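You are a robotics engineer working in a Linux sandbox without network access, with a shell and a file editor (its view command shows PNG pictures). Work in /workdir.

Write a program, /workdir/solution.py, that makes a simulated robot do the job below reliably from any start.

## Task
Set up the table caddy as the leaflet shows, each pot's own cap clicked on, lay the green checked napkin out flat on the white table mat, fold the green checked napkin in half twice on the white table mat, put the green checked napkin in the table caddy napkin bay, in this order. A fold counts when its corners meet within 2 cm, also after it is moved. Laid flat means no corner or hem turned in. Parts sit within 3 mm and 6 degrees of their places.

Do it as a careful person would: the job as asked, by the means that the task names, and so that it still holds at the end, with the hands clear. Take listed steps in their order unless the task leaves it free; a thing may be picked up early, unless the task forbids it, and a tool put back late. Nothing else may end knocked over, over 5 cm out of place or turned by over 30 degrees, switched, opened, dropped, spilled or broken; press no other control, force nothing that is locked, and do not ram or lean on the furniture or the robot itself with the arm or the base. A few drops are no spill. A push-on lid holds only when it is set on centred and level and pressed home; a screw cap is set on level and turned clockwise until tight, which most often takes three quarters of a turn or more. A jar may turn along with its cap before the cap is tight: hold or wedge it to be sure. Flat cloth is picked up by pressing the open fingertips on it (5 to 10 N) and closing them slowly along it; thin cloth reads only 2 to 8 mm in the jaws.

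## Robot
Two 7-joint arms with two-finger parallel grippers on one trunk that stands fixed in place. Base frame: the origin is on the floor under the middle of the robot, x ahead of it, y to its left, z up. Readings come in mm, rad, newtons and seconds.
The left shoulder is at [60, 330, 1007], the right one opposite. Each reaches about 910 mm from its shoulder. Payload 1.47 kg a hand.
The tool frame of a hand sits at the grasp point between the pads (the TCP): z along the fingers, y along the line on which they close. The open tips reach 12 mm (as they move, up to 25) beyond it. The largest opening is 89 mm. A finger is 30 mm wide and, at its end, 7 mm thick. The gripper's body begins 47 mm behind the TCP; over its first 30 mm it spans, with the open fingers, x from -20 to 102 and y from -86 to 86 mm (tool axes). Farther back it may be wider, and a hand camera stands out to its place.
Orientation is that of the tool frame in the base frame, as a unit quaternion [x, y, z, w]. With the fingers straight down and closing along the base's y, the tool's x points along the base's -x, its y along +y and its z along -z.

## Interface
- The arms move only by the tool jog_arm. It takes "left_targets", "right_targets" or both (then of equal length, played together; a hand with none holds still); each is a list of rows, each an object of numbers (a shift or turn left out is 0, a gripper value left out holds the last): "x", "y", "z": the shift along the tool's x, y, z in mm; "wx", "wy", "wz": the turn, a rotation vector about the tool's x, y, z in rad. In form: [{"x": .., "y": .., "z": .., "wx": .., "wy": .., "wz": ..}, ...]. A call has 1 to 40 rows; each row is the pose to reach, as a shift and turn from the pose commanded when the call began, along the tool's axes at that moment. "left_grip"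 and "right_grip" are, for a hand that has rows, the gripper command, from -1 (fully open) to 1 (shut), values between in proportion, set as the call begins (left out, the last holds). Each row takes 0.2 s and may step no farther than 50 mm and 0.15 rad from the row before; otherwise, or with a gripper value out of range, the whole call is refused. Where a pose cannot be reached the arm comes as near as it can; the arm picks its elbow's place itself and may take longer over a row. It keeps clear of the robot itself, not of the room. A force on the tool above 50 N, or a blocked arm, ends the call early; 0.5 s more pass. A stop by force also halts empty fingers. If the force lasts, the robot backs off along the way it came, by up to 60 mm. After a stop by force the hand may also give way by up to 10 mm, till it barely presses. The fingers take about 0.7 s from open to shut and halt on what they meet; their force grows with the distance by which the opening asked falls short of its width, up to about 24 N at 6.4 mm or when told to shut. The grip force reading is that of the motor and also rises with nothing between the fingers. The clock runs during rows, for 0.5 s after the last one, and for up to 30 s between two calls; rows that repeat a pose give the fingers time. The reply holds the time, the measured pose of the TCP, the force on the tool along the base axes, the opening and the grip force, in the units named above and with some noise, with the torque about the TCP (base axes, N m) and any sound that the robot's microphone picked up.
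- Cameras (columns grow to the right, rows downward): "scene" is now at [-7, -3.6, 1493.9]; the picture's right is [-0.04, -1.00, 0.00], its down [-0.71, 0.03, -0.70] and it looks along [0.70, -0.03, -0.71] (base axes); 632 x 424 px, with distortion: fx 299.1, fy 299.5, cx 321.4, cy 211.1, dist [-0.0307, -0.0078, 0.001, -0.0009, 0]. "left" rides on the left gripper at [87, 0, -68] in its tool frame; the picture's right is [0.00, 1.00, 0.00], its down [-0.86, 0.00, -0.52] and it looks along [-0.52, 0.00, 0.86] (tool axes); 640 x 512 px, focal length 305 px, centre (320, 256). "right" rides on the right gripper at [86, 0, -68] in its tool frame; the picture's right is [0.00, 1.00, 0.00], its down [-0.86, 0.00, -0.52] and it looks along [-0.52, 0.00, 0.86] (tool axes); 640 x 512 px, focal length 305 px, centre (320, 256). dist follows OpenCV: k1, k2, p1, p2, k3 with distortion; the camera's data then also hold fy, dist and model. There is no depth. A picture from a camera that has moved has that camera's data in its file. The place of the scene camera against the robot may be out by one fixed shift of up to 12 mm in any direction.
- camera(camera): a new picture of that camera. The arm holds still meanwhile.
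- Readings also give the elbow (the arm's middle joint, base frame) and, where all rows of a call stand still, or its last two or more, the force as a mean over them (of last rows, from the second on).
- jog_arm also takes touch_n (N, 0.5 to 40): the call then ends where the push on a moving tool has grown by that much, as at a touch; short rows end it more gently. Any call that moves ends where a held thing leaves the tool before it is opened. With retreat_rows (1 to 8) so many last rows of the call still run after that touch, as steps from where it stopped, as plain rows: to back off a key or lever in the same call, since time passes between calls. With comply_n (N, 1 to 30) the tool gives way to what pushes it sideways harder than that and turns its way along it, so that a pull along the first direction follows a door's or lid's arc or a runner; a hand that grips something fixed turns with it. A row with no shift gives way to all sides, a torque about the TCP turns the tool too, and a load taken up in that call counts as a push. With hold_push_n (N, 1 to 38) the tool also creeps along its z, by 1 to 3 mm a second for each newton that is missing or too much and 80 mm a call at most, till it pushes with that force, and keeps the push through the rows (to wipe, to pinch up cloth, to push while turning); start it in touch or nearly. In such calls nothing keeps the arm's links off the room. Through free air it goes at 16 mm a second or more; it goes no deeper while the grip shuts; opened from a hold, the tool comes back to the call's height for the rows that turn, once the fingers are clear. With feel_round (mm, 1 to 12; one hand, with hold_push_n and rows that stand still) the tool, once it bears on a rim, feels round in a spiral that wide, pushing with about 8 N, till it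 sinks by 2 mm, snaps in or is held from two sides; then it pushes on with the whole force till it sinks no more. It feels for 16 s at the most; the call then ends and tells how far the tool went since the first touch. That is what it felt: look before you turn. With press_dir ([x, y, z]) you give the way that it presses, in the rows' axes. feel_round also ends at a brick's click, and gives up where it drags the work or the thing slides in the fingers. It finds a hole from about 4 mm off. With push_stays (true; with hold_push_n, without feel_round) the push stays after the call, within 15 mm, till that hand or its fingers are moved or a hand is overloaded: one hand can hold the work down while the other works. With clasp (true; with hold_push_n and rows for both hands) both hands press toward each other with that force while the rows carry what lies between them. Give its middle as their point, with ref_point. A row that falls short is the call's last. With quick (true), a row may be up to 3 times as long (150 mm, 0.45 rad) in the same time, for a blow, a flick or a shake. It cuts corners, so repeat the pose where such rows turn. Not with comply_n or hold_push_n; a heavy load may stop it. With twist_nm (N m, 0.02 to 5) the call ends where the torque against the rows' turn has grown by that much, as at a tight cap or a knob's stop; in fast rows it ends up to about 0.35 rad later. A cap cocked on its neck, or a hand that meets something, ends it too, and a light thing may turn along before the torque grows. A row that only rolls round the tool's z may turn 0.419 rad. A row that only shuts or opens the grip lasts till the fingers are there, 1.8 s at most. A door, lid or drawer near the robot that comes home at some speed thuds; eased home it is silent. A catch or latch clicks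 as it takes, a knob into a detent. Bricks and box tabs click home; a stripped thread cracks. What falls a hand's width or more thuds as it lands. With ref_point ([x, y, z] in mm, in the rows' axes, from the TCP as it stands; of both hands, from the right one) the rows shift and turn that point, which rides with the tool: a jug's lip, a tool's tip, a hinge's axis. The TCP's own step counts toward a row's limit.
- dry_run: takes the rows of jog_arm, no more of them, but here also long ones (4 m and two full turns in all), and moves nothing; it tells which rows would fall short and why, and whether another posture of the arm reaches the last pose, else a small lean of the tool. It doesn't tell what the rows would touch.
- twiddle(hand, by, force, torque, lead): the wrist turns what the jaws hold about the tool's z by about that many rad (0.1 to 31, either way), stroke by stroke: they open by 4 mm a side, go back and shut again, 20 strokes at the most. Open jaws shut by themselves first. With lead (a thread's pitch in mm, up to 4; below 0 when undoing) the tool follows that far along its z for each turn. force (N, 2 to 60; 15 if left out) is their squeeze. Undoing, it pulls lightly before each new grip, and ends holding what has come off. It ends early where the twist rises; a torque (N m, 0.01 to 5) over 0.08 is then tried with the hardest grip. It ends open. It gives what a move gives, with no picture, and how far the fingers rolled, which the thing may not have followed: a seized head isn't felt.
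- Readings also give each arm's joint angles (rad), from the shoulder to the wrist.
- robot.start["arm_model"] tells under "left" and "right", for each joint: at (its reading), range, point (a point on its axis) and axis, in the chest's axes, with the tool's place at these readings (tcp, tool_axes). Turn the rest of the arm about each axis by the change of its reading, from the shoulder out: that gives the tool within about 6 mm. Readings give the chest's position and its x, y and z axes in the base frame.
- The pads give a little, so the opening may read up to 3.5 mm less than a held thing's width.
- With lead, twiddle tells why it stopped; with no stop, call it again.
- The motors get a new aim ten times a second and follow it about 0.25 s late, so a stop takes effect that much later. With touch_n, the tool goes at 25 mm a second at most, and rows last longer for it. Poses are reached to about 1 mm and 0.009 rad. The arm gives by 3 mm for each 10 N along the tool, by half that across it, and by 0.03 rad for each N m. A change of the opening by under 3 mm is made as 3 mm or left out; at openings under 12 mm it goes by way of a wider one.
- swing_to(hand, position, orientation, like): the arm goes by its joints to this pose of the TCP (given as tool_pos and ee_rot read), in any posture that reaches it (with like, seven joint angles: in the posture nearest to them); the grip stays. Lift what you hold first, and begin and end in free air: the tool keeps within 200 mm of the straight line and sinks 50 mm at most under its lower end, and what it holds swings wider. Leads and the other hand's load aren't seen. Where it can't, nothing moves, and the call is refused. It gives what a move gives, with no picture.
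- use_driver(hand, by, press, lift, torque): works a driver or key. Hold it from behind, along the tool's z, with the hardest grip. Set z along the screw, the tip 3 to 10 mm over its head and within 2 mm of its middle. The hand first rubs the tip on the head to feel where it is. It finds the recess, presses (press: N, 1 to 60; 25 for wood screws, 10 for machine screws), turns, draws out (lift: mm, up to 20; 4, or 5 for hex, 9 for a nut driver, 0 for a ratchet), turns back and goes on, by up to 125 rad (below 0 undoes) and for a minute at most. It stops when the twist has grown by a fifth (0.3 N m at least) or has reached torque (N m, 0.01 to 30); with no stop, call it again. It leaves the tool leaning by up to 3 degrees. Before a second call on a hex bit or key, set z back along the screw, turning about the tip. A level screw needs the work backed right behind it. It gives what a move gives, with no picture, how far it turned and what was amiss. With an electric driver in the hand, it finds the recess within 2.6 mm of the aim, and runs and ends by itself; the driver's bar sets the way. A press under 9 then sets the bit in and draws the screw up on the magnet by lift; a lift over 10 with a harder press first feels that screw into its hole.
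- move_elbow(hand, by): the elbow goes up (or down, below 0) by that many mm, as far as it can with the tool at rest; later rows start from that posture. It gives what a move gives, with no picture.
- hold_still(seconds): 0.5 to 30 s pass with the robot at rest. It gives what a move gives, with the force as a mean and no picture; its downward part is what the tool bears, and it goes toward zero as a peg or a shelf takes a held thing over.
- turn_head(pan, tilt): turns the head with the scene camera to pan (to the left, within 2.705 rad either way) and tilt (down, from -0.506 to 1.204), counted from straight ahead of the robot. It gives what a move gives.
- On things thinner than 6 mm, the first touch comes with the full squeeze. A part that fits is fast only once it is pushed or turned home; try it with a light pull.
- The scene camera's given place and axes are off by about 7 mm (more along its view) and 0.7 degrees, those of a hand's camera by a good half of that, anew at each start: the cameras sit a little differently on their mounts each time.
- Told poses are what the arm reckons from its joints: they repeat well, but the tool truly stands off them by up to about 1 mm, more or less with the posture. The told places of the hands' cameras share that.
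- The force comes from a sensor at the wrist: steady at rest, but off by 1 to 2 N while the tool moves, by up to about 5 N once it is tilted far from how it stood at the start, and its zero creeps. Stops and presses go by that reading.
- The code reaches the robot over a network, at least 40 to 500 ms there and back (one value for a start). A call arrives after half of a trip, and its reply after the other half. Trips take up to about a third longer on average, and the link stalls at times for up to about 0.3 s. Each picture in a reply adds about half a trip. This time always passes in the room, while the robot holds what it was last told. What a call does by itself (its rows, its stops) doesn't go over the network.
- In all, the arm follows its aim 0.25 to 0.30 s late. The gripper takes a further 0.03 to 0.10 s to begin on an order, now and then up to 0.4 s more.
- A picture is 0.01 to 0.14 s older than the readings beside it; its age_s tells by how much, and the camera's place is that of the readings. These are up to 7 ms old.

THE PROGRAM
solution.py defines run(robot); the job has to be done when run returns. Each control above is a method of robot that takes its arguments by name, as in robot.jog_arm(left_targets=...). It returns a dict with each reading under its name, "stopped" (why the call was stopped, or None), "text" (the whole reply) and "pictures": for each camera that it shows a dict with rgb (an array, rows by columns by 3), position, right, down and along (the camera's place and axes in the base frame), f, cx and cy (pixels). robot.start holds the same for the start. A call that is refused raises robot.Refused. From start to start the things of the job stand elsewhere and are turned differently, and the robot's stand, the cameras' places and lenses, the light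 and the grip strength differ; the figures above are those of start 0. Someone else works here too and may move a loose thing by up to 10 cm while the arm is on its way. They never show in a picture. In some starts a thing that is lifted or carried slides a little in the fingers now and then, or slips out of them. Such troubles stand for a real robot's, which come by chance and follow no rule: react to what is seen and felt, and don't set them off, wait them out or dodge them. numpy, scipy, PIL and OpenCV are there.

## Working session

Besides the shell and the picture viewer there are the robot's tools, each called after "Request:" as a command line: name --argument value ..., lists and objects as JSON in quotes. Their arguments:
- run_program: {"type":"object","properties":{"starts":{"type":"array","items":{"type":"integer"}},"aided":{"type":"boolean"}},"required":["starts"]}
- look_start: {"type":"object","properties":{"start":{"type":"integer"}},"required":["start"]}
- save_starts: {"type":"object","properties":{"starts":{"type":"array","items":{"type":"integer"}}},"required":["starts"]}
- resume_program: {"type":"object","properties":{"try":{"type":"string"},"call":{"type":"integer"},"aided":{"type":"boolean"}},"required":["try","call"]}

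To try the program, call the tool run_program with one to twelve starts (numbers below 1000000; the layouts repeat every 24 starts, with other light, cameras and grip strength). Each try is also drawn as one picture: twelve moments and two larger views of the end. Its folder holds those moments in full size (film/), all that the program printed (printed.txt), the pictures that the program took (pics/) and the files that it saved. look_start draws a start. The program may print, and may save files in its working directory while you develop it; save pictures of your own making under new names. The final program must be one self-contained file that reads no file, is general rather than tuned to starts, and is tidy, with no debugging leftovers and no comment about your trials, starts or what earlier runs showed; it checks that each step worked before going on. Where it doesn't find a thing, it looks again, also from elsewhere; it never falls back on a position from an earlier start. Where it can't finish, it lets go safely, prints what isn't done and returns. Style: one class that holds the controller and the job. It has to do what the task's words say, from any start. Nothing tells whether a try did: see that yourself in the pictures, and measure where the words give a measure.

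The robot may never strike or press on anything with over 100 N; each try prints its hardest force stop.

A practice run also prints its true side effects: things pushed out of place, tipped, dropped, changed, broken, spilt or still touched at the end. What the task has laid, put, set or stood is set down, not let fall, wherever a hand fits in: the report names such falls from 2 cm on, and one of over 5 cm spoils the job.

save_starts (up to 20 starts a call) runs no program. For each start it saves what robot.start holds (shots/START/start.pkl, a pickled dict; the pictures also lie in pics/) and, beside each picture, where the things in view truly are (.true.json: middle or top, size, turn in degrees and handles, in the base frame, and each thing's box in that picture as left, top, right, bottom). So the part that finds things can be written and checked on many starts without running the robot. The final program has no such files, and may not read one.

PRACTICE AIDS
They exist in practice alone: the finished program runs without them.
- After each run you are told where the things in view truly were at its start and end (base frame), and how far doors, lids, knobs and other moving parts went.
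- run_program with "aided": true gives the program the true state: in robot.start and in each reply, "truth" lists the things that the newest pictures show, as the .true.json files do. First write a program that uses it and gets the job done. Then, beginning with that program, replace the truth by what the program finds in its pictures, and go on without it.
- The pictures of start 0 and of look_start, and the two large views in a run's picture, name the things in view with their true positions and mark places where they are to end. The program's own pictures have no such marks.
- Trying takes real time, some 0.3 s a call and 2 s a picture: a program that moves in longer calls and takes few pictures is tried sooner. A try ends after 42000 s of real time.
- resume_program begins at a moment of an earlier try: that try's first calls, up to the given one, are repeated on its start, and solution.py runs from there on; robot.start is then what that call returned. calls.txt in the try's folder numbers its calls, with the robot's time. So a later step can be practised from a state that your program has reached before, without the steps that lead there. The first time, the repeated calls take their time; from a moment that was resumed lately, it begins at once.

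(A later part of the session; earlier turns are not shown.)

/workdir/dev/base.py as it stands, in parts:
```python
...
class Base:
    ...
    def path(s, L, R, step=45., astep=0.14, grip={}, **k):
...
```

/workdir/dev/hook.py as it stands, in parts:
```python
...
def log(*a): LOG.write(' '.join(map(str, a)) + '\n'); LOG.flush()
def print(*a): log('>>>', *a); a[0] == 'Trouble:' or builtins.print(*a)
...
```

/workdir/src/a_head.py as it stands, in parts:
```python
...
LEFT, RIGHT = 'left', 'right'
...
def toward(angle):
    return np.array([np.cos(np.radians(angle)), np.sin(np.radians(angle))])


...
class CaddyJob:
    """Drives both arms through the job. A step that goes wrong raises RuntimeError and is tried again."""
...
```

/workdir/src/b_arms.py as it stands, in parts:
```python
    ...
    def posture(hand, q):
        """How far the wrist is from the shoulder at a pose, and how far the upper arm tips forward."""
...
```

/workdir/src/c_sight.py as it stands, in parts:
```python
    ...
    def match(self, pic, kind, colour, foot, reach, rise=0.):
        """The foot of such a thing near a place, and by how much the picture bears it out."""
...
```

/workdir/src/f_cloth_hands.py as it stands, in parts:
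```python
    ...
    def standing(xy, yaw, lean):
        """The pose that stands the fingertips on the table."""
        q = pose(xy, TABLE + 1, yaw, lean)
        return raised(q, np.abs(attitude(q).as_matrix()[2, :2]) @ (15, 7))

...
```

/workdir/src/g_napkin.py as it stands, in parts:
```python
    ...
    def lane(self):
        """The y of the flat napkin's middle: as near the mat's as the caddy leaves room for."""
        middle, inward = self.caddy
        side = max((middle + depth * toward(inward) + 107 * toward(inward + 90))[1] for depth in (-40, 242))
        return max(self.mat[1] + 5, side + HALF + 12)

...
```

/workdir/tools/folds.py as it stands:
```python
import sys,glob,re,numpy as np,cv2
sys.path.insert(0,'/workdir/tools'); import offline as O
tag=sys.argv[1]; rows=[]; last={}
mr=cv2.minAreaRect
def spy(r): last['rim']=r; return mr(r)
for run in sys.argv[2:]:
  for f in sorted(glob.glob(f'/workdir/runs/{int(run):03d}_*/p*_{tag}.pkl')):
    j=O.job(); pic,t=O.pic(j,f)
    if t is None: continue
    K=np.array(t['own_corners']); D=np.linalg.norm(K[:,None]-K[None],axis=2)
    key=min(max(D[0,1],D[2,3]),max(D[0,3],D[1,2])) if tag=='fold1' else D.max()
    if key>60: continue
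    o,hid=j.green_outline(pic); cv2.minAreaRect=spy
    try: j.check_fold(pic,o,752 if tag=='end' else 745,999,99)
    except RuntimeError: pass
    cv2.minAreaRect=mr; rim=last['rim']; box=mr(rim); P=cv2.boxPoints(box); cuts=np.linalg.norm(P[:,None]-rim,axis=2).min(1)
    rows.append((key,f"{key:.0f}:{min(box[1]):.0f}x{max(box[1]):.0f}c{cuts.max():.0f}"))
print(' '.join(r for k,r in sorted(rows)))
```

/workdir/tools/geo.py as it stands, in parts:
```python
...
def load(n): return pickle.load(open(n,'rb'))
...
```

```bash
cd /workdir && cat > tools/lays.py <<'E'
import sys,glob,re,ast,numpy as np
sp=lambda A:np.linalg.norm(A[:,None]-A[None],axis=2).max()
res={}
for d in sorted(glob.glob(f'/workdir/runs/{int(sys.argv[1]):03d}_*'),key=lambda d:int(re.findall(r'\d+',d)[-1])):
    out=[]
    for l in open(d+'/log.txt'):
        if 'ROUND' in l: break
        m=re.match(r'\s+napkin (\S+) (\[\[.*\]\]) (\S+) (\S+)',l)
        if m and (m[1] in('fold2','edge','end') or m[1].startswith(('lay','hang'))):
            A=np.array(ast.literal_eval(m[2])); out.append(f'{m[1]}={sp(A):.0f}')
            if m[1].startswith('lay'): res.setdefault(m[1],[]).append(round(sp(A)))
    print(d.split('start')[-1],*out)
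for k,v in sorted(res.items()): print(k,v,np.mean(v).round(1))
E
python3 tools/lays.py 36; grep -h "napkin fold2\|napkin edge\|napkin end" runs/036_start100/log.txt | cut -c1-200; grep -h "napkin fetched" runs/036_*/log.txt | cut -c1-200
```

```text
93 fold2=8 edge=9 hangA=23 layA=7 hangD=13 layD=10 hangE=33 layE=13 hangC=31 layC=11 hangB=35 layB=12 end=12
94 fold2=17 edge=17 hangA=24 layA=16 hangD=27 layD=14 hangE=19 layE=16 hangC=15 layC=16 hangB=14 layB=17 end=18
95 fold2=16 edge=17 hangA=13 layA=15 hangD=21 layD=16 hangE=20 layE=15 hangC=23 layC=16 hangB=18 layB=17 end=17
96 fold2=16 edge=16 hangC=14 layC=15 hangA=21 layA=11 hangB=24 layB=12 hangE=24 layE=14 hangD=25 layD=10 end=10
97 fold2=12 edge=12 hangD=30 layD=21 hangE=25 layE=9 hangA=25 layA=9 hangB=28 layB=7 hangC=24 layC=19 end=19
98 fold2=17 edge=17 hangA=13 layA=14 hangD=22 layD=12 hangE=26 layE=15 hangC=19 layC=16 hangB=27 layB=18 end=18
99 fold2=11 edge=11 hangA=18 layA=14 hangD=19 layD=9 hangE=24 layE=12 hangC=25 layC=10 hangB=26 layB=10 end=10
100 fold2=63 edge=62 hangC=25 layC=15 hangA=24 layA=12 hangB=36 layB=13 hangE=35 layE=14 hangD=31 layD=13 end=12
101 fold2=9 edge=9 hangD=17 layD=11 hangE=28 layE=15 hangA=24 layA=11 hangB=25 layB=15 hangC=29 layC=15 end=16
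102 fold2=16 edge=17 hangD=15 layD=6 hangE=20 layE=8 hangA=11 layA=7 hangB=26 layB=9 hangC=14 layC=9 end=9
103
104 fold2=15 edge=14 hangA=37 layA=7 hangD=26 layD=7 hangE=25 layE=10 hangC=24 layC=9 hangB=23 layB=9 end=9
layA [7, 16, 15, 11, 9, 14, 14, 12, 11, 7, 7] 11.2
layB [12, 17, 17, 12, 7, 18, 10, 13, 15, 9, 9] 12.6
layC [11, 16, 16, 15, 19, 16, 10, 15, 15, 9, 9] 13.7
layD [10, 14, 16, 10, 21, 12, 9, 13, 11, 6, 7] 11.7
layE [13, 16, 15, 14, 9, 15, 12, 14, 15, 8, 10] 12.8
   napkin edge2 [[487.0, -33.0, 729.0], [480.0, -30.0, 735.0], [813.0, -28.0, 741.0], [815.0, -26.0, 741.0]] 0.5 750.0
   napkin fold2 [[762.0, -25.0, 750.0], [783.0, -23.0, 754.0], [822.0, -26.0, 741.0], [824.0, -24.0, 741.0]] 0.25 760.0
   napkin edge [[586.0, -26.0, 750.0], [607.0, -24.0, 753.0], [645.0, -27.0, 741.0], [647.0, -25.0, 741.0]] 0.25 759.0
   napkin end [[656.0, -138.0, 747.0], [658.0, -129.0, 747.0], [660.0, -129.0, 748.0], [657.0, -140.0, 750.0]] 0.26 769.0
   napkin fetched [[614.0, -47.0, 897.0], [675.0, 33.0, 790.0], [600.0, -18.0, 924.0], [613.0, -60.0, 1167.0]] 0.16 1200.0
   napkin fetched [[602.0, -55.0, 911.0], [625.0, 5.0, 801.0], [624.0, -61.0, 932.0], [612.0, -62.0, 1167.0]] 0.13 1211.0
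   napkin fetched [[590.0, -10.0, 906.0], [666.0, -64.0, 742.0], [615.0, -106.0, 873.0], [606.0, -65.0, 1169.0]] 0.15 1189.0
   napkin fetched [[607.0, -29.0, 910.0], [619.0, 25.0, 796.0], [612.0, -15.0, 929.0], [613.0, -65.0, 1165.0]] 0.16 1205.0
   napkin fetched [[654.0, -63.0, 914.0], [614.0, 22.0, 787.0], [619.0, -88.0, 920.0], [620.0, -53.0, 1170.0]] 0.16 1209.0
   napkin fetched [[579.0, -34.0, 911.0], [693.0, -35.0, 789.0], [639.0, -65.0, 947.0], [616.0, -55.0, 1179.0]] 0.15 1209.0
   napkin fetched [[616.0, -18.0, 911.0], [628.0, 40.0, 785.0], [640.0, -58.0, 914.0], [625.0, -55.0, 1169.0]] 0.15 1207.0
   napkin fetched [[583.0, -45.0, 911.0], [651.0, 31.0, 791.0], [591.0, -54.0, 920.0], [618.0, -50.0, 1171.0]] 0.16 1209.0
   napkin fetched [[595.0, -42.0, 901.0], [647.0, 18.0, 789.0], [639.0, -39.0, 926.0], [611.0, -62.0, 1169.0]] 0.15 1203.0
   napkin fetched [[612.0, 27.0, 913.0], [625.0, -125.0, 795.0], [620.0, 21.0, 924.0], [618.0, -34.0, 1173.0]] 0.16 1209.0
   napkin fetched [[604.0, -40.0, 908.0], [579.0, -17.0, 916.0], [612.0, -56.0, 1165.0], [608.0, -60.0, 1168.0]] 0.11 1210.0
```

```bash
cd /workdir && python3 tools/folds.py fold2 36; python3 tools/folds.py end 36; python3 tools/folds.py fold1 36
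```

```text
8:166x170c7 9:170x170c8 11:169x170c6 12:168x170c9 15:169x171c7 16:168x168c7 16:170x171c10 16:171x171c7 17:169x174c7 17:169x174c16
9:173x174c9 9:172x173c8 10:173x177c10 10:173x175c14 12:172x173c7 12:172x176c18 16:172x176c10 17:172x176c10 18:173x179c11 18:174x187c19 19:174x179c14
3:169x333c7 5:166x330c6 5:169x331c7 6:169x333c7 7:168x330c6 7:168x330c7 7:176x335c15 8:180x334c12 8:168x332c7 11:174x332c14 12:169x334c8
```

```bash
cd /workdir; grep -n "caddy\|napkin\|Trouble\|CORNERS" runs/036_start103/log.txt | cut -c1-220 | head -40; sed -n '/#14[4-9] /p' runs/036_start103/log.txt | cut -c1-200
```

```text
3:#2 t=6 swing<set_up_caddy r[652,-315,936,-70,11,-29] w=88.7 Fz=-0.1 e=-273
10:   caddy (array([ 609.4, -247.6]), 18.595348240172896) {'wpot': array([ 601.4, -423.9]), 'wcap': array([ 676.9, -491.2]), 'rpot': array([ 671.8, -418.3]), 'rcap': array([ 749.4, -485.1]), 'gpot': array([ 744.3, -411. 
12:   caddy (array([ 607.8, -251.1]), 18.449530108373395) {'wpot': array([ 603.5, -422.6]), 'wcap': array([ 677.8, -488.5]), 'rpot': array([ 673.5, -418.2]), 'rcap': array([ 748.1, -483.7]), 'gpot': array([ 743.4, -413.6
88:>>> Trouble: the part is not in the fingers
98:   caddy (array([ 608.1, -253.5]), 18.293926785750244) {'rcap': array([ 731. , -428.2]), 'gcap': array([ 607.8, -493.6])}
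152:   napkin look_down [[692.0, 364.0, 741.0], [604.0, 409.0, 741.0], [657.0, 300.0, 741.0], [834.0, 322.0, 741.0]] 0.25 806.0
163:   napkin kite [[616.0, 185.0, 759.0], [618.0, -33.0, 741.0], [644.0, 135.0, 743.0], [660.0, 381.0, 764.0]] 0.5 788.0
177:   napkin mid [[587.0, 160.0, 741.0], [811.0, -70.0, 752.0], [813.0, 87.0, 741.0], [837.0, 340.0, 789.0]] 0.73 806.0
192:   napkin laid [[498.0, -63.0, 690.0], [771.0, -77.0, 751.0], [785.0, 245.0, 741.0], [499.0, 259.0, 692.0]] 0.84 751.0
193:>>> Trouble: the napkin is out of reach
198:   napkin look_down [[498.0, -63.0, 690.0], [771.0, -77.0, 751.0], [785.0, 245.0, 741.0], [499.0, 259.0, 692.0]] 0.84 751.0
201:   napkin look_down [[498.0, -63.0, 690.0], [771.0, -77.0, 751.0], [785.0, 245.0, 741.0], [499.0, 259.0, 692.0]] 0.84 751.0
219:   napkin laid [[539.0, -70.0, 741.0], [723.0, -66.0, 751.0], [728.0, 261.0, 741.0], [554.0, 261.0, 741.0]] 0.74 751.0
229:   napkin flat [[681.0, -54.0, 741.0], [880.0, -51.0, 751.0], [885.0, 273.0, 741.0], [683.0, 273.0, 741.0]] 0.8 751.0
230:   CORNERS [[[623, 277], [623, -58]], [[888, 269], [887, -61]]]
231:>>> Trouble: the napkin does not lie as it should
232:>>> Trouble: giving up
238:   napkin look_down [[681.0, -54.0, 741.0], [880.0, -51.0, 751.0], [885.0, 273.0, 741.0], [683.0, 273.0, 741.0]] 0.8 751.0
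256:   napkin laid [[507.0, -72.0, 744.0], [705.0, -63.0, 751.0], [710.0, 265.0, 741.0], [572.0, 247.0, 741.0]] 0.69 751.0
257:>>> Trouble: the napkin is out of reach
262:   napkin look_down [[507.0, -72.0, 744.0], [705.0, -63.0, 751.0], [710.0, 265.0, 741.0], [572.0, 247.0, 741.0]] 0.69 751.0
265:   napkin look_down [[507.0, -72.0, 744.0], [705.0, -63.0, 751.0], [710.0, 265.0, 741.0], [572.0, 247.0, 741.0]] 0.69 751.0
276:   napkin kite [[660.0, -18.0, 741.0], [720.0, 198.0, 751.0], [666.0, 381.0, 770.0], [673.0, 168.0, 741.0]] 0.34 785.0
290:   napkin mid [[735.0, 2.0, 742.0], [792.0, 29.0, 741.0], [839.0, 305.0, 798.0], [647.0, 59.0, 741.0]] 0.49 811.0
305:   napkin laid [[777.0, -79.0, 761.0], [794.0, 232.0, 748.0], [499.0, 259.0, 708.0], [501.0, -66.0, 689.0]] 0.87 761.0
306:>>> Trouble: the napkin is out of reach
#144 t=305 shift<stretch l[700,283,1084,90,13,-1] w=12.9 Fz=-0.2 e=302 r[700,-25,1086,90,23,13] w=2.0 Fz=1.2 e=-283
#145 t=308 move<carry_cloth l[878,280,1054,90,45,-3] w=12.2 Fz=-0.4 e=296 r[879,-24,1052,90,60,23] w=2.0 Fz=0.8 e=-263
#146 t=313 move<carry_cloth l[496,251,756,90,-4,1] w=12.9 Fz=-0.4 e=288 r[497,-52,756,90,0,0] w=2.0 Fz=0.3 e=-275
#147 t=316 move<lay_toward_robot l[599,259,900,90,0,0] w=35.7 Fz=-0.8 e=296 r[599,-43,900,90,0,0] w=36.0 Fz=0.1 e=-273
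#148 t=319 swing<park l[680,390,900,0,0,0] w=35.7 Fz=-0.5 e=347
#149 t=321 move<look_down r[618,70,1007,45,22,22] w=88.4 Fz=0.3 e=-273
```

```bash
cd /workdir && head -40 runs/036_start94/log.txt | cut -c1-220; cat runs/036_start94/printed.txt | head; sed -n 10,18p runs/036_start94/calls.txt | cut -c1-300
```

```text
   VAR 1 26.0 38 7 ADECB
#1 t=4 swing<park l[680,390,900,0,0,0] w=88.7 Fz=0.1 e=347
#2 t=6 swing<set_up_caddy r[651,-315,937,-70,11,-29] w=88.7 Fz=-1.7 e=-273
#3 t=7 move<survey r[651,-315,937,-70,11,-29] w=88.7 Fz=-1.6 e=-274
   look p01_survey after #4
#5 t=11 move<survey r[676,-459,923,0,22,0] w=88.7 Fz=-0.6 e=-356
   look p02_survey after #6
#7 t=14 move<survey r[690,-316,942,90,0,22] w=88.7 Fz=0.9 e=-382
   look p03_survey after #8
   caddy (array([ 605.2, -219.4]), -1.7697659689969925) {'wpot': array([ 603.4, -419.6]), 'wcap': array([ 674.3, -490.2]), 'rpot': array([ 674.4, -419.3]), 'rcap': array([ 745.4, -489.8]), 'gpot': array([ 745.6, -418.9])
   mount [-0.6  0.3  4.  -1.  -1.2 -0.7]
   caddy (array([ 606. , -221.9]), -1.8494233473172557) {'wpot': array([ 605.1, -419. ]), 'wcap': array([ 674.7, -489.4]), 'rpot': array([ 675. , -418.9]), 'rcap': array([ 745. , -489.1]), 'gpot': array([ 744.9, -419.1])
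#9 t=24 move<pick_part r[605,-418,848,0,0,0] w=58.1 Fz=0.2 e=-348
   look p04_pick_part after #10
   confirm pot white [ 605.1 -419.   748. ] -> [ 605.  -418.9  748.3] 0.4
#11 t=25 move<pick_part r[604,-419,820,0,0,0] w=58.1 Fz=0.1 e=-348
#12 t=29 shift<pick_part r[606,-419,775,0,0,0] w=58.1 Fz=0.2 e=-351
#13 t=30 shift<grip r[605,-419,775,0,0,0] w=36.0 Fz=0.1 e=-350
#14 t=33 move<carry r[606,-308,810,42,0,0] w=0.0 Fz=0.1 e=-332 ! stopped in row 7 (right hand): the held thing left the tool; the commanded pose is now the measured one
>>> Trouble: a move was stopped: stopped in row 7 (right hand): the held thing left the tool; the commanded pose is now the measured one
#15 t=34 shift<let_go l[680,390,900,0,0,0] w=58.1 Fz=-0.1 e=347 r[606,-308,810,42,0,0] w=58.1 Fz=0.2 e=-331 ! heard: crash
#16 t=35 shift<rise l[680,390,900,0,0,0] w=58.1 Fz=0.0 e=347 r[606,-308,880,42,0,0] w=58.1 Fz=0.0 e=-331
#17 t=36 swing<park l[680,390,900,0,0,0] w=58.1 Fz=0.0 e=347
#18 t=40 move<survey r[651,-315,937,-70,11,-29] w=88.7 Fz=-1.8 e=-279
   look p05_survey after #19
#20 t=44 move<survey r[675,-459,923,0,22,0] w=88.7 Fz=-0.3 e=-360
   look p06_survey after #21
#22 t=47 move<survey r[690,-315,943,90,0,22] w=88.7 Fz=1.9 e=-387
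   look p07_survey after #23
   caddy (array([ 606. , -221.7]), -2.007297771575793) {'wcap': array([ 675.1, -489.8]), 'rpot': array([ 675.1, -419.3]), 'rcap': array([ 745. , -489.4]), 'gpot': array([ 745.1, -419.1]), 'gcap': array([ 604.9, -489.4])}
#24 t=58 move<survey r[651,-406,936,-70,11,-29] w=88.7 Fz=-1.7 e=-301
   look p08_survey after #25
#26 t=61 move<survey r[674,-550,922,0,22,0] w=88.7 Fz=-0.2 e=-388
   look p09_survey after #27
#28 t=66 move<survey r[689,-406,942,90,0,22] w=88.7 Fz=1.1 e=-418
   look p10_survey after #29
   caddy (array([ 606. , -221.7]), -2.007297771575793) {'wcap': array([ 674.7, -489.8]), 'rpot': array([ 675. , -419.4]), 'rcap': array([ 744.9, -489.4]), 'gpot': array([ 744.7, -419.1]), 'gcap': array([ 604.6, -489.4])}
#30 t=77 move<survey r[661,-186,938,-70,11,-29] w=88.7 Fz=-1.9 e=-230
   look p11_survey after #31
#32 t=80 move<survey r[684,-330,922,0,22,0] w=88.7 Fz=-0.2 e=-331
10 24.0 s camera
11 25.2 s jog_arm
12 28.6 s jog_arm
13 30.5 s jog_arm
14 32.6 s jog_arm
15 34.0 s jog_arm
16 35.3 s jog_arm
17 36.3 s swing_to
18 40.2 s jog_arm
```

```bash
cd /workdir && grep -n "Trouble\|LIE\|DROPPED\|held thing\|heard" runs/036_start95/log.txt | cut -c1-200 | head -50; python3 tools/lies.py 36 2>&1 | cut -c1-200
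```

```text
37:   DROPPED pot red
38:>>> Trouble: dropped
58:   LIE pot red [ 620. -284.  780.] (array([ 618.5, -283.6,  780.8]), array([-90.,  43.,  -1.]))
76:#64 t=135 move<carry r[625,-132,820,34,0,0] w=0.0 Fz=-0.1 e=-262 ! stopped in row 8 (right hand): the held thing left the tool; the commanded pose is now the measured one
77:>>> Trouble: a move was stopped: stopped in row 8 (right hand): the held thing left the tool; the commanded pose is now the measured one
108:   LIE pot red [586. -96. 756.] (array([586.7, -93.8, 759. ]), array([-100.,    1.,   -0.]))
149:   LIE pot green [ 604. -490.  748.] None
163:   LIE pot green [ 604. -488.  748.] None
178:>>> Trouble: the green pot was not found
194:   LIE pot green [ 742. -418.  780.] (array([ 743.9, -418.7,  779.4]), array([  0.,   0., 100.]))
215:>>> Trouble: the part is not in the fingers
232:   LIE cap white [ 680. -434.  756.] (array([ 683.2, -433.8,  754.6]), array([ -0.,   0., 100.]))
248:#209 t=483 shift<put_cap r[621,-201,812,91,1,0] w=0.0 Fz=27.3 e=-284 ! heard: snap
260:#218 t=496 move<carry r[705,-433,783,27,4,2] w=0.0 Fz=-0.2 e=-342 ! stopped in row 5 (right hand): the held thing left the tool; the commanded pose is now the measured one
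261:>>> Trouble: a move was stopped: stopped in row 5 (right hand): the held thing left the tool; the commanded pose is now the measured one
265:>>> Trouble: CADDY GIVEN UP
442:>>> Trouble: the napkin is not in the fingers
6_start101 26 cap red tilt 180 169 err [-1.1 -1.5 -4.9] [0 0 0] 4s
36_start93 11 pot red tilt 90 100 err [ 0.6 -0.5  3.7] [0 0 0] 5s
16 [[0.0, 0.0, 0.0], [0.0, 0.0, 0.0], [0.0, 0.0, 0.0]]
```

```bash
cd /workdir && grep -H "held thing left" runs/*/log.txt | cut -c1-170 | sed 's/; the comm.*//' | head -40
```

```text
runs/010_start0/log.txt:   ! stopped in row 7 (right hand): the held thing left the tool
runs/012_start1/log.txt:   ! stopped in row 12 (right hand): the held thing left the tool
runs/012_start4/log.txt:   ! stopped in row 2 (right hand): the held thing left the tool
runs/012_start9/log.txt:   ! stopped in row 1 (right hand): the held thing left the tool
runs/015_start2/log.txt:   ! stopped in row 2 (right hand): the held thing left the tool
runs/015_start2/log.txt:   ! stopped in row 2 (right hand): the held thing left the tool
runs/015_start2/log.txt:   ! stopped in row 2 (right hand): the held thing left the tool
runs/015_start3/log.txt:   ! stopped in row 2 (right hand): the held thing left the tool
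runs/015_start4/log.txt:   ! stopped in row 5 (right hand): the held thing left the tool
runs/015_start7/log.txt:   ! stopped in row 1 (right hand): the held thing left the tool
runs/015_start9/log.txt:   ! stopped in row 2 (right hand): the held thing left the tool
runs/018_start2/log.txt:   ! stopped in row 2 (right hand): the held thing left the tool
runs/018_start2/log.txt:   ! stopped in row 2 (right hand): the held thing left the tool
runs/018_start2/log.txt:   ! stopped in row 3 (right hand): the held thing left the tool
runs/021_start0/log.txt:#29 t=84 shift<drag l[832,47,807,0,35,0] w=88.8 Fz=-0.9 e=215 r[564,50,807,0,40,0] w=88.3 Fz=-0.2 e=-107 ! stopped in row 2 (right hand): the held
runs/023_start26/log.txt:#79 t=183 shift<rise l[833,47,807,0,35,0] w=88.8 Fz=-0.5 e=215 r[559,49,810,0,40,0] w=88.8 Fz=-0.1 e=-101 ! stopped in row 3 (right hand): the he
runs/023_start29/log.txt:#79 t=186 shift<rise l[830,47,809,0,35,0] w=88.8 Fz=0.8 e=215 r[562,49,811,0,40,0] w=88.8 Fz=0.4 e=-107 ! stopped in row 3 (left hand): the held 
runs/024_start9/log.txt:#28 t=71 shift<stretch l[611,341,1050,30,-1,0] w=2.4 Fz=-0.5 e=326 r[609,-64,1051,10,7,4] w=0.0 Fz=-0.2 e=-269 ! stopped in row 11 (right hand): t
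runs/025_start12/log.txt:#101 t=252 shift<rise r[572,48,812,180,0,0] w=75.2 Fz=0.0 e=-277 ! stopped in row 3 (right hand): the held thing left the tool
runs/025_start13/log.txt:#101 t=286 shift<rise r[574,45,811,180,0,0] w=76.4 Fz=0.2 e=-278 ! stopped in row 3 (right hand): the held thing left the tool
runs/025_start14/log.txt:#101 t=235 shift<rise r[575,48,811,180,0,0] w=75.5 Fz=-0.2 e=-280 ! stopped in row 3 (right hand): the held thing left the tool
runs/025_start14/log.txt:#109 t=254 move<put_in_bay r[720,-85,986,6,8,4] w=0.0 Fz=-0.3 e=-214 ! stopped in row 21 (right hand): the held thing left the tool
runs/025_start14/log.txt:RuntimeError: a move was stopped: stopped in row 21 (right hand): the held thing left the tool
runs/025_start15/log.txt:#101 t=234 shift<rise r[552,46,812,180,0,0] w=75.9 Fz=0.2 e=-287 ! stopped in row 3 (right hand): the held thing left the tool
runs/025_start16/log.txt:#101 t=229 shift<rise r[552,57,817,180,0,0] w=75.6 Fz=-0.6 e=-275 ! stopped in row 3 (right hand): the held thing left the tool
runs/025_start17/log.txt:#101 t=244 shift<rise r[561,56,820,180,0,0] w=76.4 Fz=0.3 e=-267 ! stopped in row 3 (right hand): the held thing left the tool
runs/025_start18/log.txt:#101 t=237 shift<rise r[566,50,802,180,0,0] w=74.2 Fz=-0.4 e=-274 ! stopped in row 3 (right hand): the held thing left the tool
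runs/025_start19/log.txt:#101 t=240 shift<rise r[569,48,811,180,0,0] w=76.0 Fz=-0.5 e=-276 ! stopped in row 3 (right hand): the held thing left the tool
runs/025_start20/log.txt:#101 t=274 shift<rise r[570,49,803,180,0,0] w=75.2 Fz=0.3 e=-280 ! stopped in row 3 (right hand): the held thing left the tool
runs/025_start21/log.txt:#101 t=239 shift<rise r[548,49,812,180,0,0] w=76.0 Fz=0.2 e=-283 ! stopped in row 3 (right hand): the held thing left the tool
runs/025_start22/log.txt:#101 t=246 shift<rise r[546,47,811,180,-1,0] w=74.8 Fz=-0.4 e=-283 ! stopped in row 3 (right hand): the held thing left the tool
runs/025_start23/log.txt:#105 t=280 shift<rise r[551,45,811,180,0,0] w=76.0 Fz=-0.1 e=-288 ! stopped in row 3 (right hand): the held thing left the tool
runs/026_start0/log.txt:#37 t=92 shift<pinch r[647,107,762,42,7,7] w=0.0 Fz=-0.1 e=-197 ! stopped in row 2 (right hand): the held thing left the tool
runs/026_start2/log.txt:#101 t=246 shift<rise r[556,49,805,180,0,0] w=44.5 Fz=0.0 e=-282 ! stopped in row 3 (right hand): the held thing left the tool
runs/026_start5/log.txt:#101 t=248 shift<rise r[553,48,802,180,0,0] w=44.3 Fz=0.2 e=-280 ! stopped in row 3 (right hand): the held thing left the tool
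runs/028_start13/log.txt:#26 t=60 move<carry r[651,-386,809,16,0,0] w=0.0 Fz=0.1 e=-349 ! stopped in row 4 (right hand): the held thing left the tool
runs/028_start13/log.txt:>>> Trouble: a move was stopped: stopped in row 4 (right hand): the held thing left the tool
runs/028_start13/log.txt:#53 t=115 move<carry r[700,-404,810,19,2,0] w=0.0 Fz=-0.4 e=-357 ! stopped in row 5 (right hand): the held thing left the tool
runs/028_start13/log.txt:>>> Trouble: a move was stopped: stopped in row 5 (right hand): the held thing left the tool
runs/028_start14/log.txt:#297 t=579 shift<pinch l[720,254,762,14,0,0] w=0.0 Fz=0.3 e=299 ! stopped in row 2 (left hand): the held thing left the tool
```

```bash
cd /workdir && sed -n 28,266p runs/036_start95/log.txt | grep -v "move<survey\|look p\|move<examine" | cut -c1-190 | sed 's/array//g; s/  */ /g' | head -130
```

```text
#21 t=45 move<pick_part r[675,-419,848,0,0,0] w=57.6 Fz=-0.1 e=-354
 confirm pot red [ 673.4 -418.3 748. ] -> [ 673. -418.8 747.5] 0.4
#23 t=46 move<pick_part r[673,-419,820,0,0,0] w=57.6 Fz=-0.1 e=-354
#24 t=48 shift<pick_part r[674,-419,776,0,0,0] w=57.6 Fz=0.0 e=-356
#25 t=50 shift<grip r[673,-419,776,0,0,0] w=36.1 Fz=0.2 e=-356
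#26 t=52 move<carry r[637,-317,810,30,0,0] w=36.1 Fz=-0.6 e=-333
#27 t=54 move<put_pot r[637,-316,815,2,34,1] w=36.1 Fz=-0.9 e=-327
#28 t=55 shift<put_pot r[637,-288,815,1,34,1] w=57.6 Fz=0.0 e=-304
 DROPPED pot red
>>> Trouble: dropped
#29 t=56 shift<rise r[637,-287,859,1,34,1] w=57.6 Fz=-0.1 e=-305
#30 t=58 move<let_go r[673,-419,793,0,0,0] w=57.6 Fz=-0.2 e=-338
#31 t=60 shift<let_go r[674,-419,764,0,0,0] w=57.6 Fz=0.0 e=-338
#32 t=62 shift<let_go l[680,390,900,0,0,0] w=58.1 Fz=-0.2 e=349 r[674,-419,764,0,0,0] w=57.6 Fz=-0.1 e=-338
#33 t=63 shift<rise l[680,390,900,0,0,0] w=58.1 Fz=-0.2 e=349 r[673,-419,879,0,0,0] w=57.6 Fz=-1.0 e=-338
#34 t=64 swing<park l[680,390,900,0,0,0] w=58.1 Fz=-0.1 e=349
 caddy (([ 618. , -266.9]), 1.5060697196384893) {'wcap': ([ 672.7, -488.7]), 'rcap': ([ 743.4, -488.1]), 'gpot': ([ 743.3, -418.6]), 'gcap': ([ 603.3, -488.2])}
 LIE pot red [ 620. -284. 780.] (([ 618.5, -283.6, 780.8]), ([-90., 43., -1.]))
#47 t=99 move<come_down_on r[618,-284,829,155,0,0] w=51.9 Fz=0.3 e=-335
#48 t=103 shift<come_down_on r[619,-284,776,155,0,0] w=51.7 Fz=0.3 e=-336
#49 t=105 shift<grip r[619,-284,775,155,0,0] w=35.6 Fz=0.2 e=-336
#50 t=106 move<set_down r[618,-283,815,155,0,0] w=35.6 Fz=-1.1 e=-336
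#51 t=110 move<carry r[631,-32,809,150,0,0] w=35.2 Fz=-0.9 e=-245
#52 t=111 move<set_down r[630,-30,770,150,4,-3] w=35.2 Fz=-1.0 e=-235
#53 t=113 shift<set_down r[630,-30,753,150,4,-2] w=35.2 Fz=0.3 e=-233
#54 t=114 shift<grip r[630,-30,753,150,4,-2] w=46.4 Fz=-0.1 e=-233
#55 t=116 move<stand_up r[632,-31,753,150,22,-13] w=46.4 Fz=0.0 e=-194
#56 t=117 shift<grip r[631,-31,753,150,22,-13] w=35.2 Fz=0.1 e=-194
#57 t=118 move<set_down r[632,-31,794,150,0,0] w=35.2 Fz=-0.8 e=-243
#58 t=123 move<carry r[630,-31,808,0,0,0] w=35.2 Fz=-0.8 e=-194
#59 t=126 move<set_down r[635,-31,787,0,64,0] w=35.2 Fz=-0.5 e=-40
#60 t=128 shift<set_down r[635,-31,771,0,64,0] w=35.2 Fz=0.3 e=-38
#61 t=129 shift<grip r[634,-31,770,0,64,0] w=45.5 Fz=0.0 e=-38
#62 t=132 move<stand_up r[630,-31,767,0,0,0] w=45.5 Fz=0.2 e=-203
#63 t=133 shift<grip r[630,-31,767,0,0,0] w=35.2 Fz=0.1 e=-203
#64 t=135 move<carry r[625,-132,820,34,0,0] w=0.0 Fz=-0.1 e=-262 ! stopped in row 8 (right hand): the held thing left the tool; the commanded pose is now the measured one
>>> Trouble: a move was stopped: stopped in row 8 (right hand): the held thing left the tool; the commanded pose is now the measured one
#65 t=136 shift<let_go l[680,390,900,0,0,0] w=58.1 Fz=-0.2 e=349 r[625,-132,821,34,0,0] w=58.1 Fz=-0.1 e=-262
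#66 t=138 shift<rise l[680,390,900,0,0,0] w=58.1 Fz=-0.4 e=349 r[624,-133,879,34,0,0] w=58.1 Fz=-0.6 e=-268
#67 t=138 swing<park l[680,390,900,0,0,0] w=58.1 Fz=-0.3 e=349
 caddy (([ 618.1, -267.2]), 1.3527824203140426) {'wcap': ([ 672.7, -488.6]), 'rcap': ([ 743.4, -488.5]), 'gpot': ([ 743.2, -418.4]), 'gcap': ([ 603.1, -488.3])}
 caddy (([ 618.1, -267.2]), 1.3527824203140426) {'wcap': ([ 672.9, -488.9]), 'rcap': ([ 743.2, -488.7]), 'gpot': ([ 743. , -418.8]), 'gcap': ([ 603. , -488.3])}
 caddy (([ 618. , -266.5]), 1.5189164983145673) {'wcap': ([ 673.1, -488. ]), 'rpot': ([ 588.3, -106.1]), 'rcap': ([ 743.2, -487.8]), 'gcap': ([ 742.9, -418.8])}
 LIE pot red [586. -96. 756.] (([586.7, -93.8, 759. ]), ([-100., 1., -0.]))
#92 t=212 move<come_down_on r[586,-93,828,180,0,0] w=51.9 Fz=0.0 e=-297
#93 t=216 shift<come_down_on r[587,-94,754,180,0,0] w=51.9 Fz=0.1 e=-292
#94 t=217 shift<grip r[588,-93,754,180,0,0] w=35.2 Fz=0.0 e=-292
#95 t=218 move<set_down r[588,-94,794,180,0,0] w=35.2 Fz=-1.0 e=-296
#96 t=220 move<carry r[631,-31,809,150,0,0] w=35.2 Fz=-0.8 e=-253
#97 t=221 move<set_down r[631,-31,772,150,4,-2] w=35.2 Fz=0.3 e=-245
#98 t=223 shift<set_down r[632,-31,756,150,4,-2] w=35.2 Fz=0.0 e=-243
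#99 t=224 shift<grip r[630,-31,756,150,4,-2] w=45.5 Fz=0.1 e=-243
#100 t=225 move<stand_up r[632,-32,754,150,23,-13] w=45.5 Fz=0.0 e=-205
#101 t=227 shift<grip r[632,-32,754,150,23,-13] w=35.2 Fz=0.1 e=-204
#102 t=228 move<set_down r[632,-32,794,150,0,0] w=35.2 Fz=-1.0 e=-251
#103 t=233 move<carry r[629,-30,809,0,0,0] w=35.2 Fz=-0.5 e=-201
#104 t=236 move<set_down r[634,-31,786,0,64,0] w=35.2 Fz=-0.6 e=-38
#105 t=238 shift<set_down r[635,-32,771,0,64,0] w=35.2 Fz=0.9 e=-37
#106 t=239 shift<grip r[634,-31,771,0,64,0] w=45.5 Fz=0.2 e=-37
#107 t=241 move<stand_up r[630,-31,767,0,0,0] w=45.5 Fz=-0.1 e=-215
#108 t=243 shift<grip r[630,-31,767,0,0,0] w=35.2 Fz=0.1 e=-214
#109 t=247 move<carry r[619,-300,810,91,0,0] w=35.2 Fz=-0.7 e=-339
 confirm well red [ 618. -266.5 762. ] -> [ 618.2 -267.5 762. ] 0.67
#111 t=249 move<seat_part r[619,-266,794,92,0,0] w=35.2 Fz=-0.6 e=-330
#112 t=251 shift<seat_part r[618,-267,773,92,0,0] w=35.2 Fz=4.1 e=-331
#113 t=253 shift<grip r[618,-267,773,91,0,0] w=52.4 Fz=0.3 e=-331
#114 t=254 shift<rise r[618,-268,848,91,0,0] w=52.4 Fz=0.1 e=-331
 confirm sunk pot red [ 618. -267.5 746. ] -> [ 617.9 -266.6 746. ] 0.46
#116 t=255 shift<rise r[618,-268,879,92,0,0] w=52.4 Fz=-0.3 e=-330
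 caddy (([ 618.1, -266.8]), 1.492372817183167) {'wcap': ([ 673.4, -488.6]), 'rcap': ([ 743.6, -488.3]), 'gpot': ([ 743.4, -418.6]), 'gcap': ([ 603.6, -488.1])}
 LIE pot green [ 604. -490. 748.] None
 caddy (([ 618.1, -266.8]), 1.492372817183167) {'wcap': ([ 673.1, -489. ]), 'rcap': ([ 743.3, -488.9]), 'gpot': ([ 743.3, -418.8]), 'gcap': ([ 603.1, -488.6])}
 LIE pot green [ 604. -488. 748.] None
 caddy (([ 618. , -265.8]), 1.450437400884951) {'wcap': ([ 673.4, -488.9]), 'rcap': ([ 743.8, -488.9]), 'gpot': ([ 743.6, -418.9]), 'gcap': ([ 606.4, -473.3])}
 caddy (([ 617.4, -266.8]), 1.1429063330666054) {'wcap': ([915.2, -36.8]), 'rcap': ([ 612.2, -293.6])}
>>> Trouble: the green pot was not found
#153 t=352 shift<let_go l[680,390,900,0,0,0] w=58.1 Fz=-0.1 e=349 r[640,-26,942,90,0,22] w=58.1 Fz=0.0 e=-287
#154 t=353 swing<park l[680,390,900,0,0,0] w=58.1 Fz=-0.1 e=349
 caddy (([ 617.9, -266.9]), 1.422558592892969) {'wcap': ([ 673. , -488.4]), 'rcap': ([ 743.4, -488.5]), 'gpot': ([ 743.3, -418.3]), 'gcap': ([ 603.3, -488.1])}
 LIE pot green [ 742. -418. 780.] (([ 743.9, -418.7, 779.4]), ([ 0., 0., 100.]))
#167 t=389 move<come_down_on r[743,-419,828,0,1,0] w=51.9 Fz=0.0 e=-336
#168 t=394 shift<come_down_on r[744,-419,775,0,1,0] w=51.9 Fz=0.2 e=-335
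#169 t=395 shift<grip r[744,-419,775,0,1,0] w=36.1 Fz=0.2 e=-335
#170 t=399 move<carry r[621,-368,807,91,0,1] w=35.6 Fz=-0.7 e=-344
 confirm well green [ 619.5 -332.9 762. ] -> [ 619.9 -333.1 762. ] 0.68
#172 t=401 move<seat_part r[620,-332,795,91,0,1] w=35.6 Fz=-0.5 e=-331
#173 t=404 shift<seat_part r[620,-333,773,91,0,1] w=35.6 Fz=0.3 e=-332
#174 t=405 shift<grip r[620,-333,773,91,0,1] w=51.7 Fz=0.2 e=-332
#175 t=406 shift<rise r[619,-333,850,91,0,1] w=51.7 Fz=-0.4 e=-332
 confirm sunk pot green [ 619.9 -333.2 746. ] -> [ 619.7 -332.9 746. ] 0.48
#177 t=410 move<pick_part r[675,-488,824,0,0,0] w=57.6 Fz=0.0 e=-356
 confirm cap white [ 673. -488.4 748. ] -> [ 673.8 -488.7 750.2] 0.53
 turn 91.4
#179 t=412 move<pick_part r[672,-489,774,0,0,0] w=57.6 Fz=0.1 e=-356
#180 t=415 shift<pick_part r[673,-489,752,0,0,0] w=57.6 Fz=0.6 e=-357
#181 t=416 shift<pick_part r[672,-488,755,0,0,0] w=57.6 Fz=0.0 e=-357
#182 t=417 shift<grip r[673,-488,756,0,0,0] w=0.0 Fz=0.1 e=-357
>>> Trouble: the part is not in the fingers
#183 t=418 shift<let_go l[680,390,900,0,0,0] w=58.1 Fz=0.1 e=349 r[673,-488,756,0,0,0] w=58.1 Fz=0.1 e=-357
#184 t=420 shift<rise l[680,390,900,0,0,0] w=58.1 Fz=0.0 e=349 r[672,-488,879,0,0,0] w=58.1 Fz=-0.3 e=-355
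#185 t=420 swing<park l[680,390,900,0,0,0] w=58.1 Fz=0.1 e=349
 caddy (([ 617.8, -266.7]), 1.3941758381086942) {'wcap': ([ 682.4, -434. ]), 'rcap': ([ 743.6, -488. ]), 'gcap': ([ 603.3, -488.3])}
 LIE cap white [ 680. -434. 756.] (([ 683.2, -433.8, 754.6]), ([ -0., 0., 100.]))
#198 t=458 move<come_down_on r[683,-434,829,0,0,0] w=51.9 Fz=0.4 e=-325
#199 t=464 shift<come_down_on r[683,-433,749,0,0,0] w=51.9 Fz=0.1 e=-322
#200 t=465 shift<grip r[683,-433,750,0,0,0] w=36.1 Fz=2.7 e=-322
#201 t=471 move<carry r[616,-235,829,92,0,0] w=36.1 Fz=-0.1 e=-299
 confirm sunk pot white [ 616.2 -200.7 746. ] -> [ 616.7 -201.9 746. ] 0.43
 turn 0.0
#203 t=472 move<seat_part r[617,-202,813,92,0,0] w=36.1 Fz=0.3 e=-284
#204 t=475 shift<seat_part r[618,-202,799,92,0,0] w=36.1 Fz=6.3 e=-283
#205 t=476 shift<grip r[617,-202,799,92,0,0] w=51.9 Fz=0.3 e=-283
#206 t=477 shift<rise r[616,-202,856,92,0,0] w=51.9 Fz=-0.7 e=-289
 confirm cap white [ 616.7 -200.9 798. ] -> [ 617. -201.8 798. ] 0.5
 turn 0.0
#208 t=479 move<put_cap r[618,-202,818,92,0,0] w=0.0 Fz=0.1 e=-285
#209 t=483 shift<put_cap r[621,-201,812,91,1,0] w=0.0 Fz=27.3 e=-284 ! heard: snap
#210 t=484 shift<rise r[617,-202,842,92,0,0] w=0.0 Fz=0.0 e=-288
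 ! SHORT right 19 1 [ 0.3 0.4 -0. 1.7 0. 1. -1.4]
#211 t=485 shift<rise r[619,-202,850,92,0,0] w=0.0 Fz=0.1 e=-288
#212 t=488 move<pick_part r[743,-488,821,0,4,0] w=58.1 Fz=-1.0 e=-358
 confirm cap red [ 743.6 -488. 748. ] -> [ 743.2 -489. 748.6] 0.46
 turn 91.0
#214 t=490 move<pick_part r[743,-488,776,0,4,0] w=58.1 Fz=0.6 e=-358
#215 t=493 shift<pick_part r[743,-489,746,0,4,0] w=58.3 Fz=0.5 e=-360
#216 t=494 shift<pick_part r[743,-489,749,0,4,0] w=58.1 Fz=0.0 e=-360
#217 t=495 shift<grip r[743,-489,750,0,4,0] w=36.1 Fz=0.2 e=-359
#218 t=496 move<carry r[705,-433,783,27,4,2] w=0.0 Fz=-0.2 e=-342 ! stopped in row 5 (right hand): the held thing left the tool; the commanded pose is now the measured one
>>> Trouble: a move was stopped: stopped in row 5 (right hand): the held thing left the tool; the commanded pose is now the measured one
#219 t=498 shift<let_go l[680,390,900,0,0,0] w=58.1 Fz=0.0 e=349 r[705,-433,783,27,4,2] w=58.1 Fz=0.0 e=-343
```

```bash
cd /workdir && cat > tools/yaws.py <<'E'
import sys,glob,re,pickle,numpy as np
for run in sys.argv[1:]:
  for d in sorted(glob.glob(f'/workdir/runs/{int(run):03d}_*'),key=lambda d:int(re.findall(r'\d+',d)[-1])):
    T={}
    for f in sorted(glob.glob(d+'/p*.pkl')):
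        if not any(k in f for k in('put_cap','put_in_bay','_end','look_down','seat_part')): continue
        for t in pickle.load(open(f,'rb')).get('truth') or []: T[t['name']]=t
        if '_end' in f: break
    if run==sys.argv[1] and not globals().get('shown'): shown=1; print({k:list(v) for k,v in T.items()})
    key=[k for k in T if 'caddy' in k]
    if not key: continue
    c=T[key[0]]; tk=[k for k in c if 'turn' in k][0]
    print(run,d.split('start')[-1],c[tk],' '.join(f"{k[:3]}{k[-3:]}:{(T[k][tk]-c[tk]+180)%360-180:.0f}" for k in sorted(T) if ('cap' in k or 'pot' in k) and tk in T[k]), re.findall(r'turn (\S+)',open(d+'/log.txt').read())[-3:])
E
python3 tools/yaws.py 31 32 36 | cut -c1-600
```

```text
{'wooden table caddy': ['name', 'centre', 'size', 'yaw', 'tilt', 'foot_top_z'], 'salt cellar': ['name', 'centre', 'size', 'yaw', 'tilt', 'foot_top_z'], 'pepper pot': ['name', 'centre', 'size', 'yaw', 'tilt', 'foot_top_z'], 'toothpick pot': ['name', 'centre', 'size', 'yaw', 'tilt', 'foot_top_z'], 'white pot cap': ['name', 'centre', 'size', 'yaw', 'tilt', 'foot_top_z'], 'red pot cap': ['name', 'centre', 'size', 'yaw', 'tilt', 'foot_top_z'], 'green pot cap': ['name', 'centre', 'size', 'yaw', 'tilt', 'foot_top_z'], 'green checked napkin': ['name', 'centre', 'corners', 'top_z', 'own_corners', 'liesTraceback (most recent call last):
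  File "/workdir/tools/yaws.py", line 12, in <module>
    c=T[key[0]]; tk=[k for k in c if 'turn' in k][0]
                    ~~~~~~~~~~~~~~~~~~~~~~~~~~~~~^^^
IndexError: list index out of range
```

```bash
cd /workdir && sed -i "s/if 'turn' in k\]\[0\]/if 'yaw' in k][0]/; /shown=1/d" tools/yaws.py && python3 tools/yaws.py 31 32 36 | cut -c1-200; ls start0/pics
```

```text
31 60 -93.0 grecap:-3 peppot:0 redcap:1 toopot:0 whicap:1 ['88.5', '-3.0', '3.0']
31 61 -89.0 grecap:-1 peppot:0 redcap:0 toopot:-4 whicap:1 ['96.9', '-1.8', '0.2']
31 62 -84.0 grecap:-96 peppot:-96 redcap:-96 toopot:-96 whicap:-96 []
31 63 -96.0 grecap:-1 peppot:-1 redcap:0 toopot:0 whicap:0 ['97.0', '-0.5', '-0.5']
31 64 -102.0 grecap:-1 peppot:0 redcap:0 toopot:-1 whicap:-3 ['96.5', '-2.5', '1.5']
31 65 -104.0 grecap:-3 peppot:0 redcap:0 toopot:-1 whicap:-1 ['78.8', '-3.7', '2.3']
31 66 -91.0 grecap:0 peppot:-1 redcap:0 toopot:-1 whicap:1 ['81.8', '-1.4', '-0.4']
31 68 -99.0 grecap:-1 peppot:-2 redcap:0 toopot:-1 whicap:0 ['83.0', '-4.0', '0.0']
31 69 -95.0 grecap:-85 peppot:-5 redcap:-85 toopot:-85 whicap:-85 []
31 70 -92.0 grecap:-1 peppot:-1 redcap:-1 toopot:0 whicap:0 ['88.5', '-1.4', '0.6']
31 71 -89.0 grecap:-3 peppot:0 redcap:1 toopot:5 whicap:1 ['-0.9', '4.1', '2.1']
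32 72 -96.0 grecap:-91 peppot:-91 redcap:-91 toopot:-91 whicap:-91 ['super().inspect(place,']
32 73 -78.0 grecap:-102 peppot:-102 redcap:-102 toopot:-102 whicap:-102 []
32 74 -98.0 grecap:-75 peppot:-75 redcap:-75 toopot:-75 whicap:-75 []
32 75 -100.0 grecap:-73 peppot:-73 redcap:-73 toopot:-73 whicap:-73 ['super().inspect(place,']
32 76 -83.0 grecap:-111 peppot:-111 redcap:-111 toopot:-111 whicap:-111 ['super().inspect(place,']
32 77 -91.0 grecap:-89 peppot:-89 redcap:-89 toopot:-89 whicap:-89 []
32 78 -82.0 grecap:-96 peppot:-96 redcap:-96 toopot:-96 whicap:-96 []
32 79 -71.0 grecap:-105 peppot:-105 redcap:-105 toopot:-105 whicap:-105 []
32 80 -82.0 grecap:-90 peppot:-90 redcap:-90 toopot:-90 whicap:-90 []
32 81 -93.0 grecap:-87 peppot:-87 redcap:-87 toopot:-87 whicap:-87 ['super().inspect(place,']
32 82 -91.0 grecap:-92 peppot:-92 redcap:-92 toopot:-92 whicap:-92 ['super().inspect(place,']
32 83 -84.0 grecap:-105 peppot:-105 redcap:-105 toopot:-105 whicap:-105 ['super().inspect(place,']
36 93 -95.0 grecap:-1 peppot:-102 redcap:0 toopot:0 whicap:0 ['84.6', '-0.4', '-0.4']
36 94 -92.0 grecap:-88 peppot:-88 redcap:-88 toopot:-88 whicap:-88 []
36 95 -89.0 grecap:-91 peppot:80 redcap:-105 toopot:5 whicap:0 ['0.0', '0.0', '91.0']
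36 96 -96.0 grecap:0 peppot:1 redcap:0 toopot:0 whicap:-1 ['92.8', '-2.2', '-2.2']
36 97 -78.0 grecap:-2 peppot:0 redcap:0 toopot:-1 whicap:0 ['101.4', '-1.6', '-0.6']
36 98 -98.0 grecap:-6 peppot:48 redcap:-3 toopot:0 whicap:-1 ['75.4', '-2.6', '3.4']
36 99 -101.0 grecap:-4 peppot:11 redcap:0 toopot:0 whicap:0 ['73.0', '-0.0', '3.0']
36 100 -83.0 grecap:-1 peppot:0 redcap:0 toopot:-1 whicap:1 ['110.9', '-1.1', '-0.1']
36 101 -91.0 grecap:-1 peppot:1 redcap:91 toopot:0 whicap:0 ['89.7', '-0.8', '-0.8']
36 102 -84.0 grecap:-2 peppot:1 redcap:-133 toopot:2 whicap:0 ['94.5', '-0.5', '2.5']
36 103 -71.0 grecap:2 peppot:-1 redcap:0 toopot:-2 whicap:-1 ['106.3', '-1.7', '-2.7']
36 104 -82.0 grecap:0 peppot:-165 redcap:0 toopot:0 whicap:1 ['92.6', '-2.9', '0.1']
000_left.json
000_left.png
000_right.json
000_right.png
000_scene.json
000_scene.png
```

```bash
cd /workdir && cat tools/offline.py | head -30; cat > /tmp/r.py <<'E'
import sys; sys.path.insert(0,'/workdir/tools')
from offline import *
J=CaddyJob.__new__(CaddyJob)
for y in (-60,-45,-27,-15,0):
    for way in (0,14,20,30):
        b=min((J.posture(RIGHT,J.standing((861,y),way,l*toward(way)))[0],l) for l in range(0,58))
        print(y,way,np.round(b),end=' | ')
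    print()
import glob,json
for d in sorted(glob.glob('/workdir/shots/*'),key=lambda d:int(d.split('/')[-1])):
    T=json.load(open(glob.glob(d+'/pics/*scene.true.json')[0])) if glob.glob(d+'/pics/*scene.true.json') else None
    if T is None: continue
    T=T if isinstance(T,list) else T.get('things',T)
    c=[t for t in T if 'caddy' in t['name']][0]; m=[t for t in T if 'mat' in t['name']][0]
    inward=c['yaw']+90; J.caddy=(np.array(c['centre'][:2])-101*toward(inward),inward); J.mat=np.array(m['centre'][:2])
    print(d.split('/')[-1],c['centre'][:2],inward,m['centre'][:2],round(J.lane()))
E
python3 /tmp/r.py
```

```text
"""job = offline.job(); pic = offline.pic(job, pkl)"""
import sys, os, glob, pickle, numpy as np, types
from scipy.spatial.transform import Rotation
np.set_printoptions(precision=1, suppress=True, linewidth=200, legacy='1.25')
G = {}; exec(''.join(open(f).read() for f in sorted(glob.glob('/workdir/src/*.py'))), G)
def job():
    j = G['CaddyJob'](types.SimpleNamespace(start={})); j.edge = 505.; j.mat = np.array([735, 79.]); j.caddy = (np.array([600., -230]), 0.); return j
def pic(j, f):
    D = pickle.load(open(f, 'rb')); j.state = dict(D['read']); j.mount = np.array(D.get('mount', np.zeros(6)))
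    j.call = lambda *a, **k: {'pictures': {'right': D['pic']}}
    for b in D.get('truth') or []:
        if b['name'] == 'table caddy napkin bay': j.caddy = (np.array(b['top'][:2]) - 134 * G['toward'](b['yaw'] + 90), b['yaw'] + 90)
    t = [t for t in D.get('truth') or [] if 'own_corners' in t]
    return j.look(), (t[0] if t else None)Traceback (most recent call last):
  File "/tmp/r.py", line 3, in <module>
    J=CaddyJob.__new__(CaddyJob)
      ^^^^^^^^
NameError: name 'CaddyJob' is not defined
```

```bash
cd /workdir && sed -i 's/^from offline import \*/from offline import *\nglobals().update(G)/' /tmp/r.py && python3 /tmp/r.py
```

```text
-60 0 [605.  57.] | -60 14 [601.  57.] | -60 20 [601.  57.] | -60 30 [602.  57.] | 
-45 0 [610.  57.] | -45 14 [606.  57.] | -45 20 [606.  57.] | -45 30 [606.  57.] | 
-27 0 [617.  57.] | -27 14 [612.  57.] | -27 20 [612.  57.] | -27 30 [612.  57.] | 
-15 0 [622.  57.] | -15 14 [616.  57.] | -15 20 [616.  57.] | -15 30 [616.  57.] | 
0 0 [628.  57.] | 0 14 [622.  57.] | 0 20 [621.  57.] | 0 30 [622.  57.] | Traceback (most recent call last):
  File "/tmp/r.py", line 16, in <module>
    inward=c['yaw']+90; J.caddy=(np.array(c['centre'][:2])-101*toward(inward),inward); J.mat=np.array(m['centre'][:2])
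                                                                                                      ~^^^^^^^^^^
KeyError: 'centre'
```

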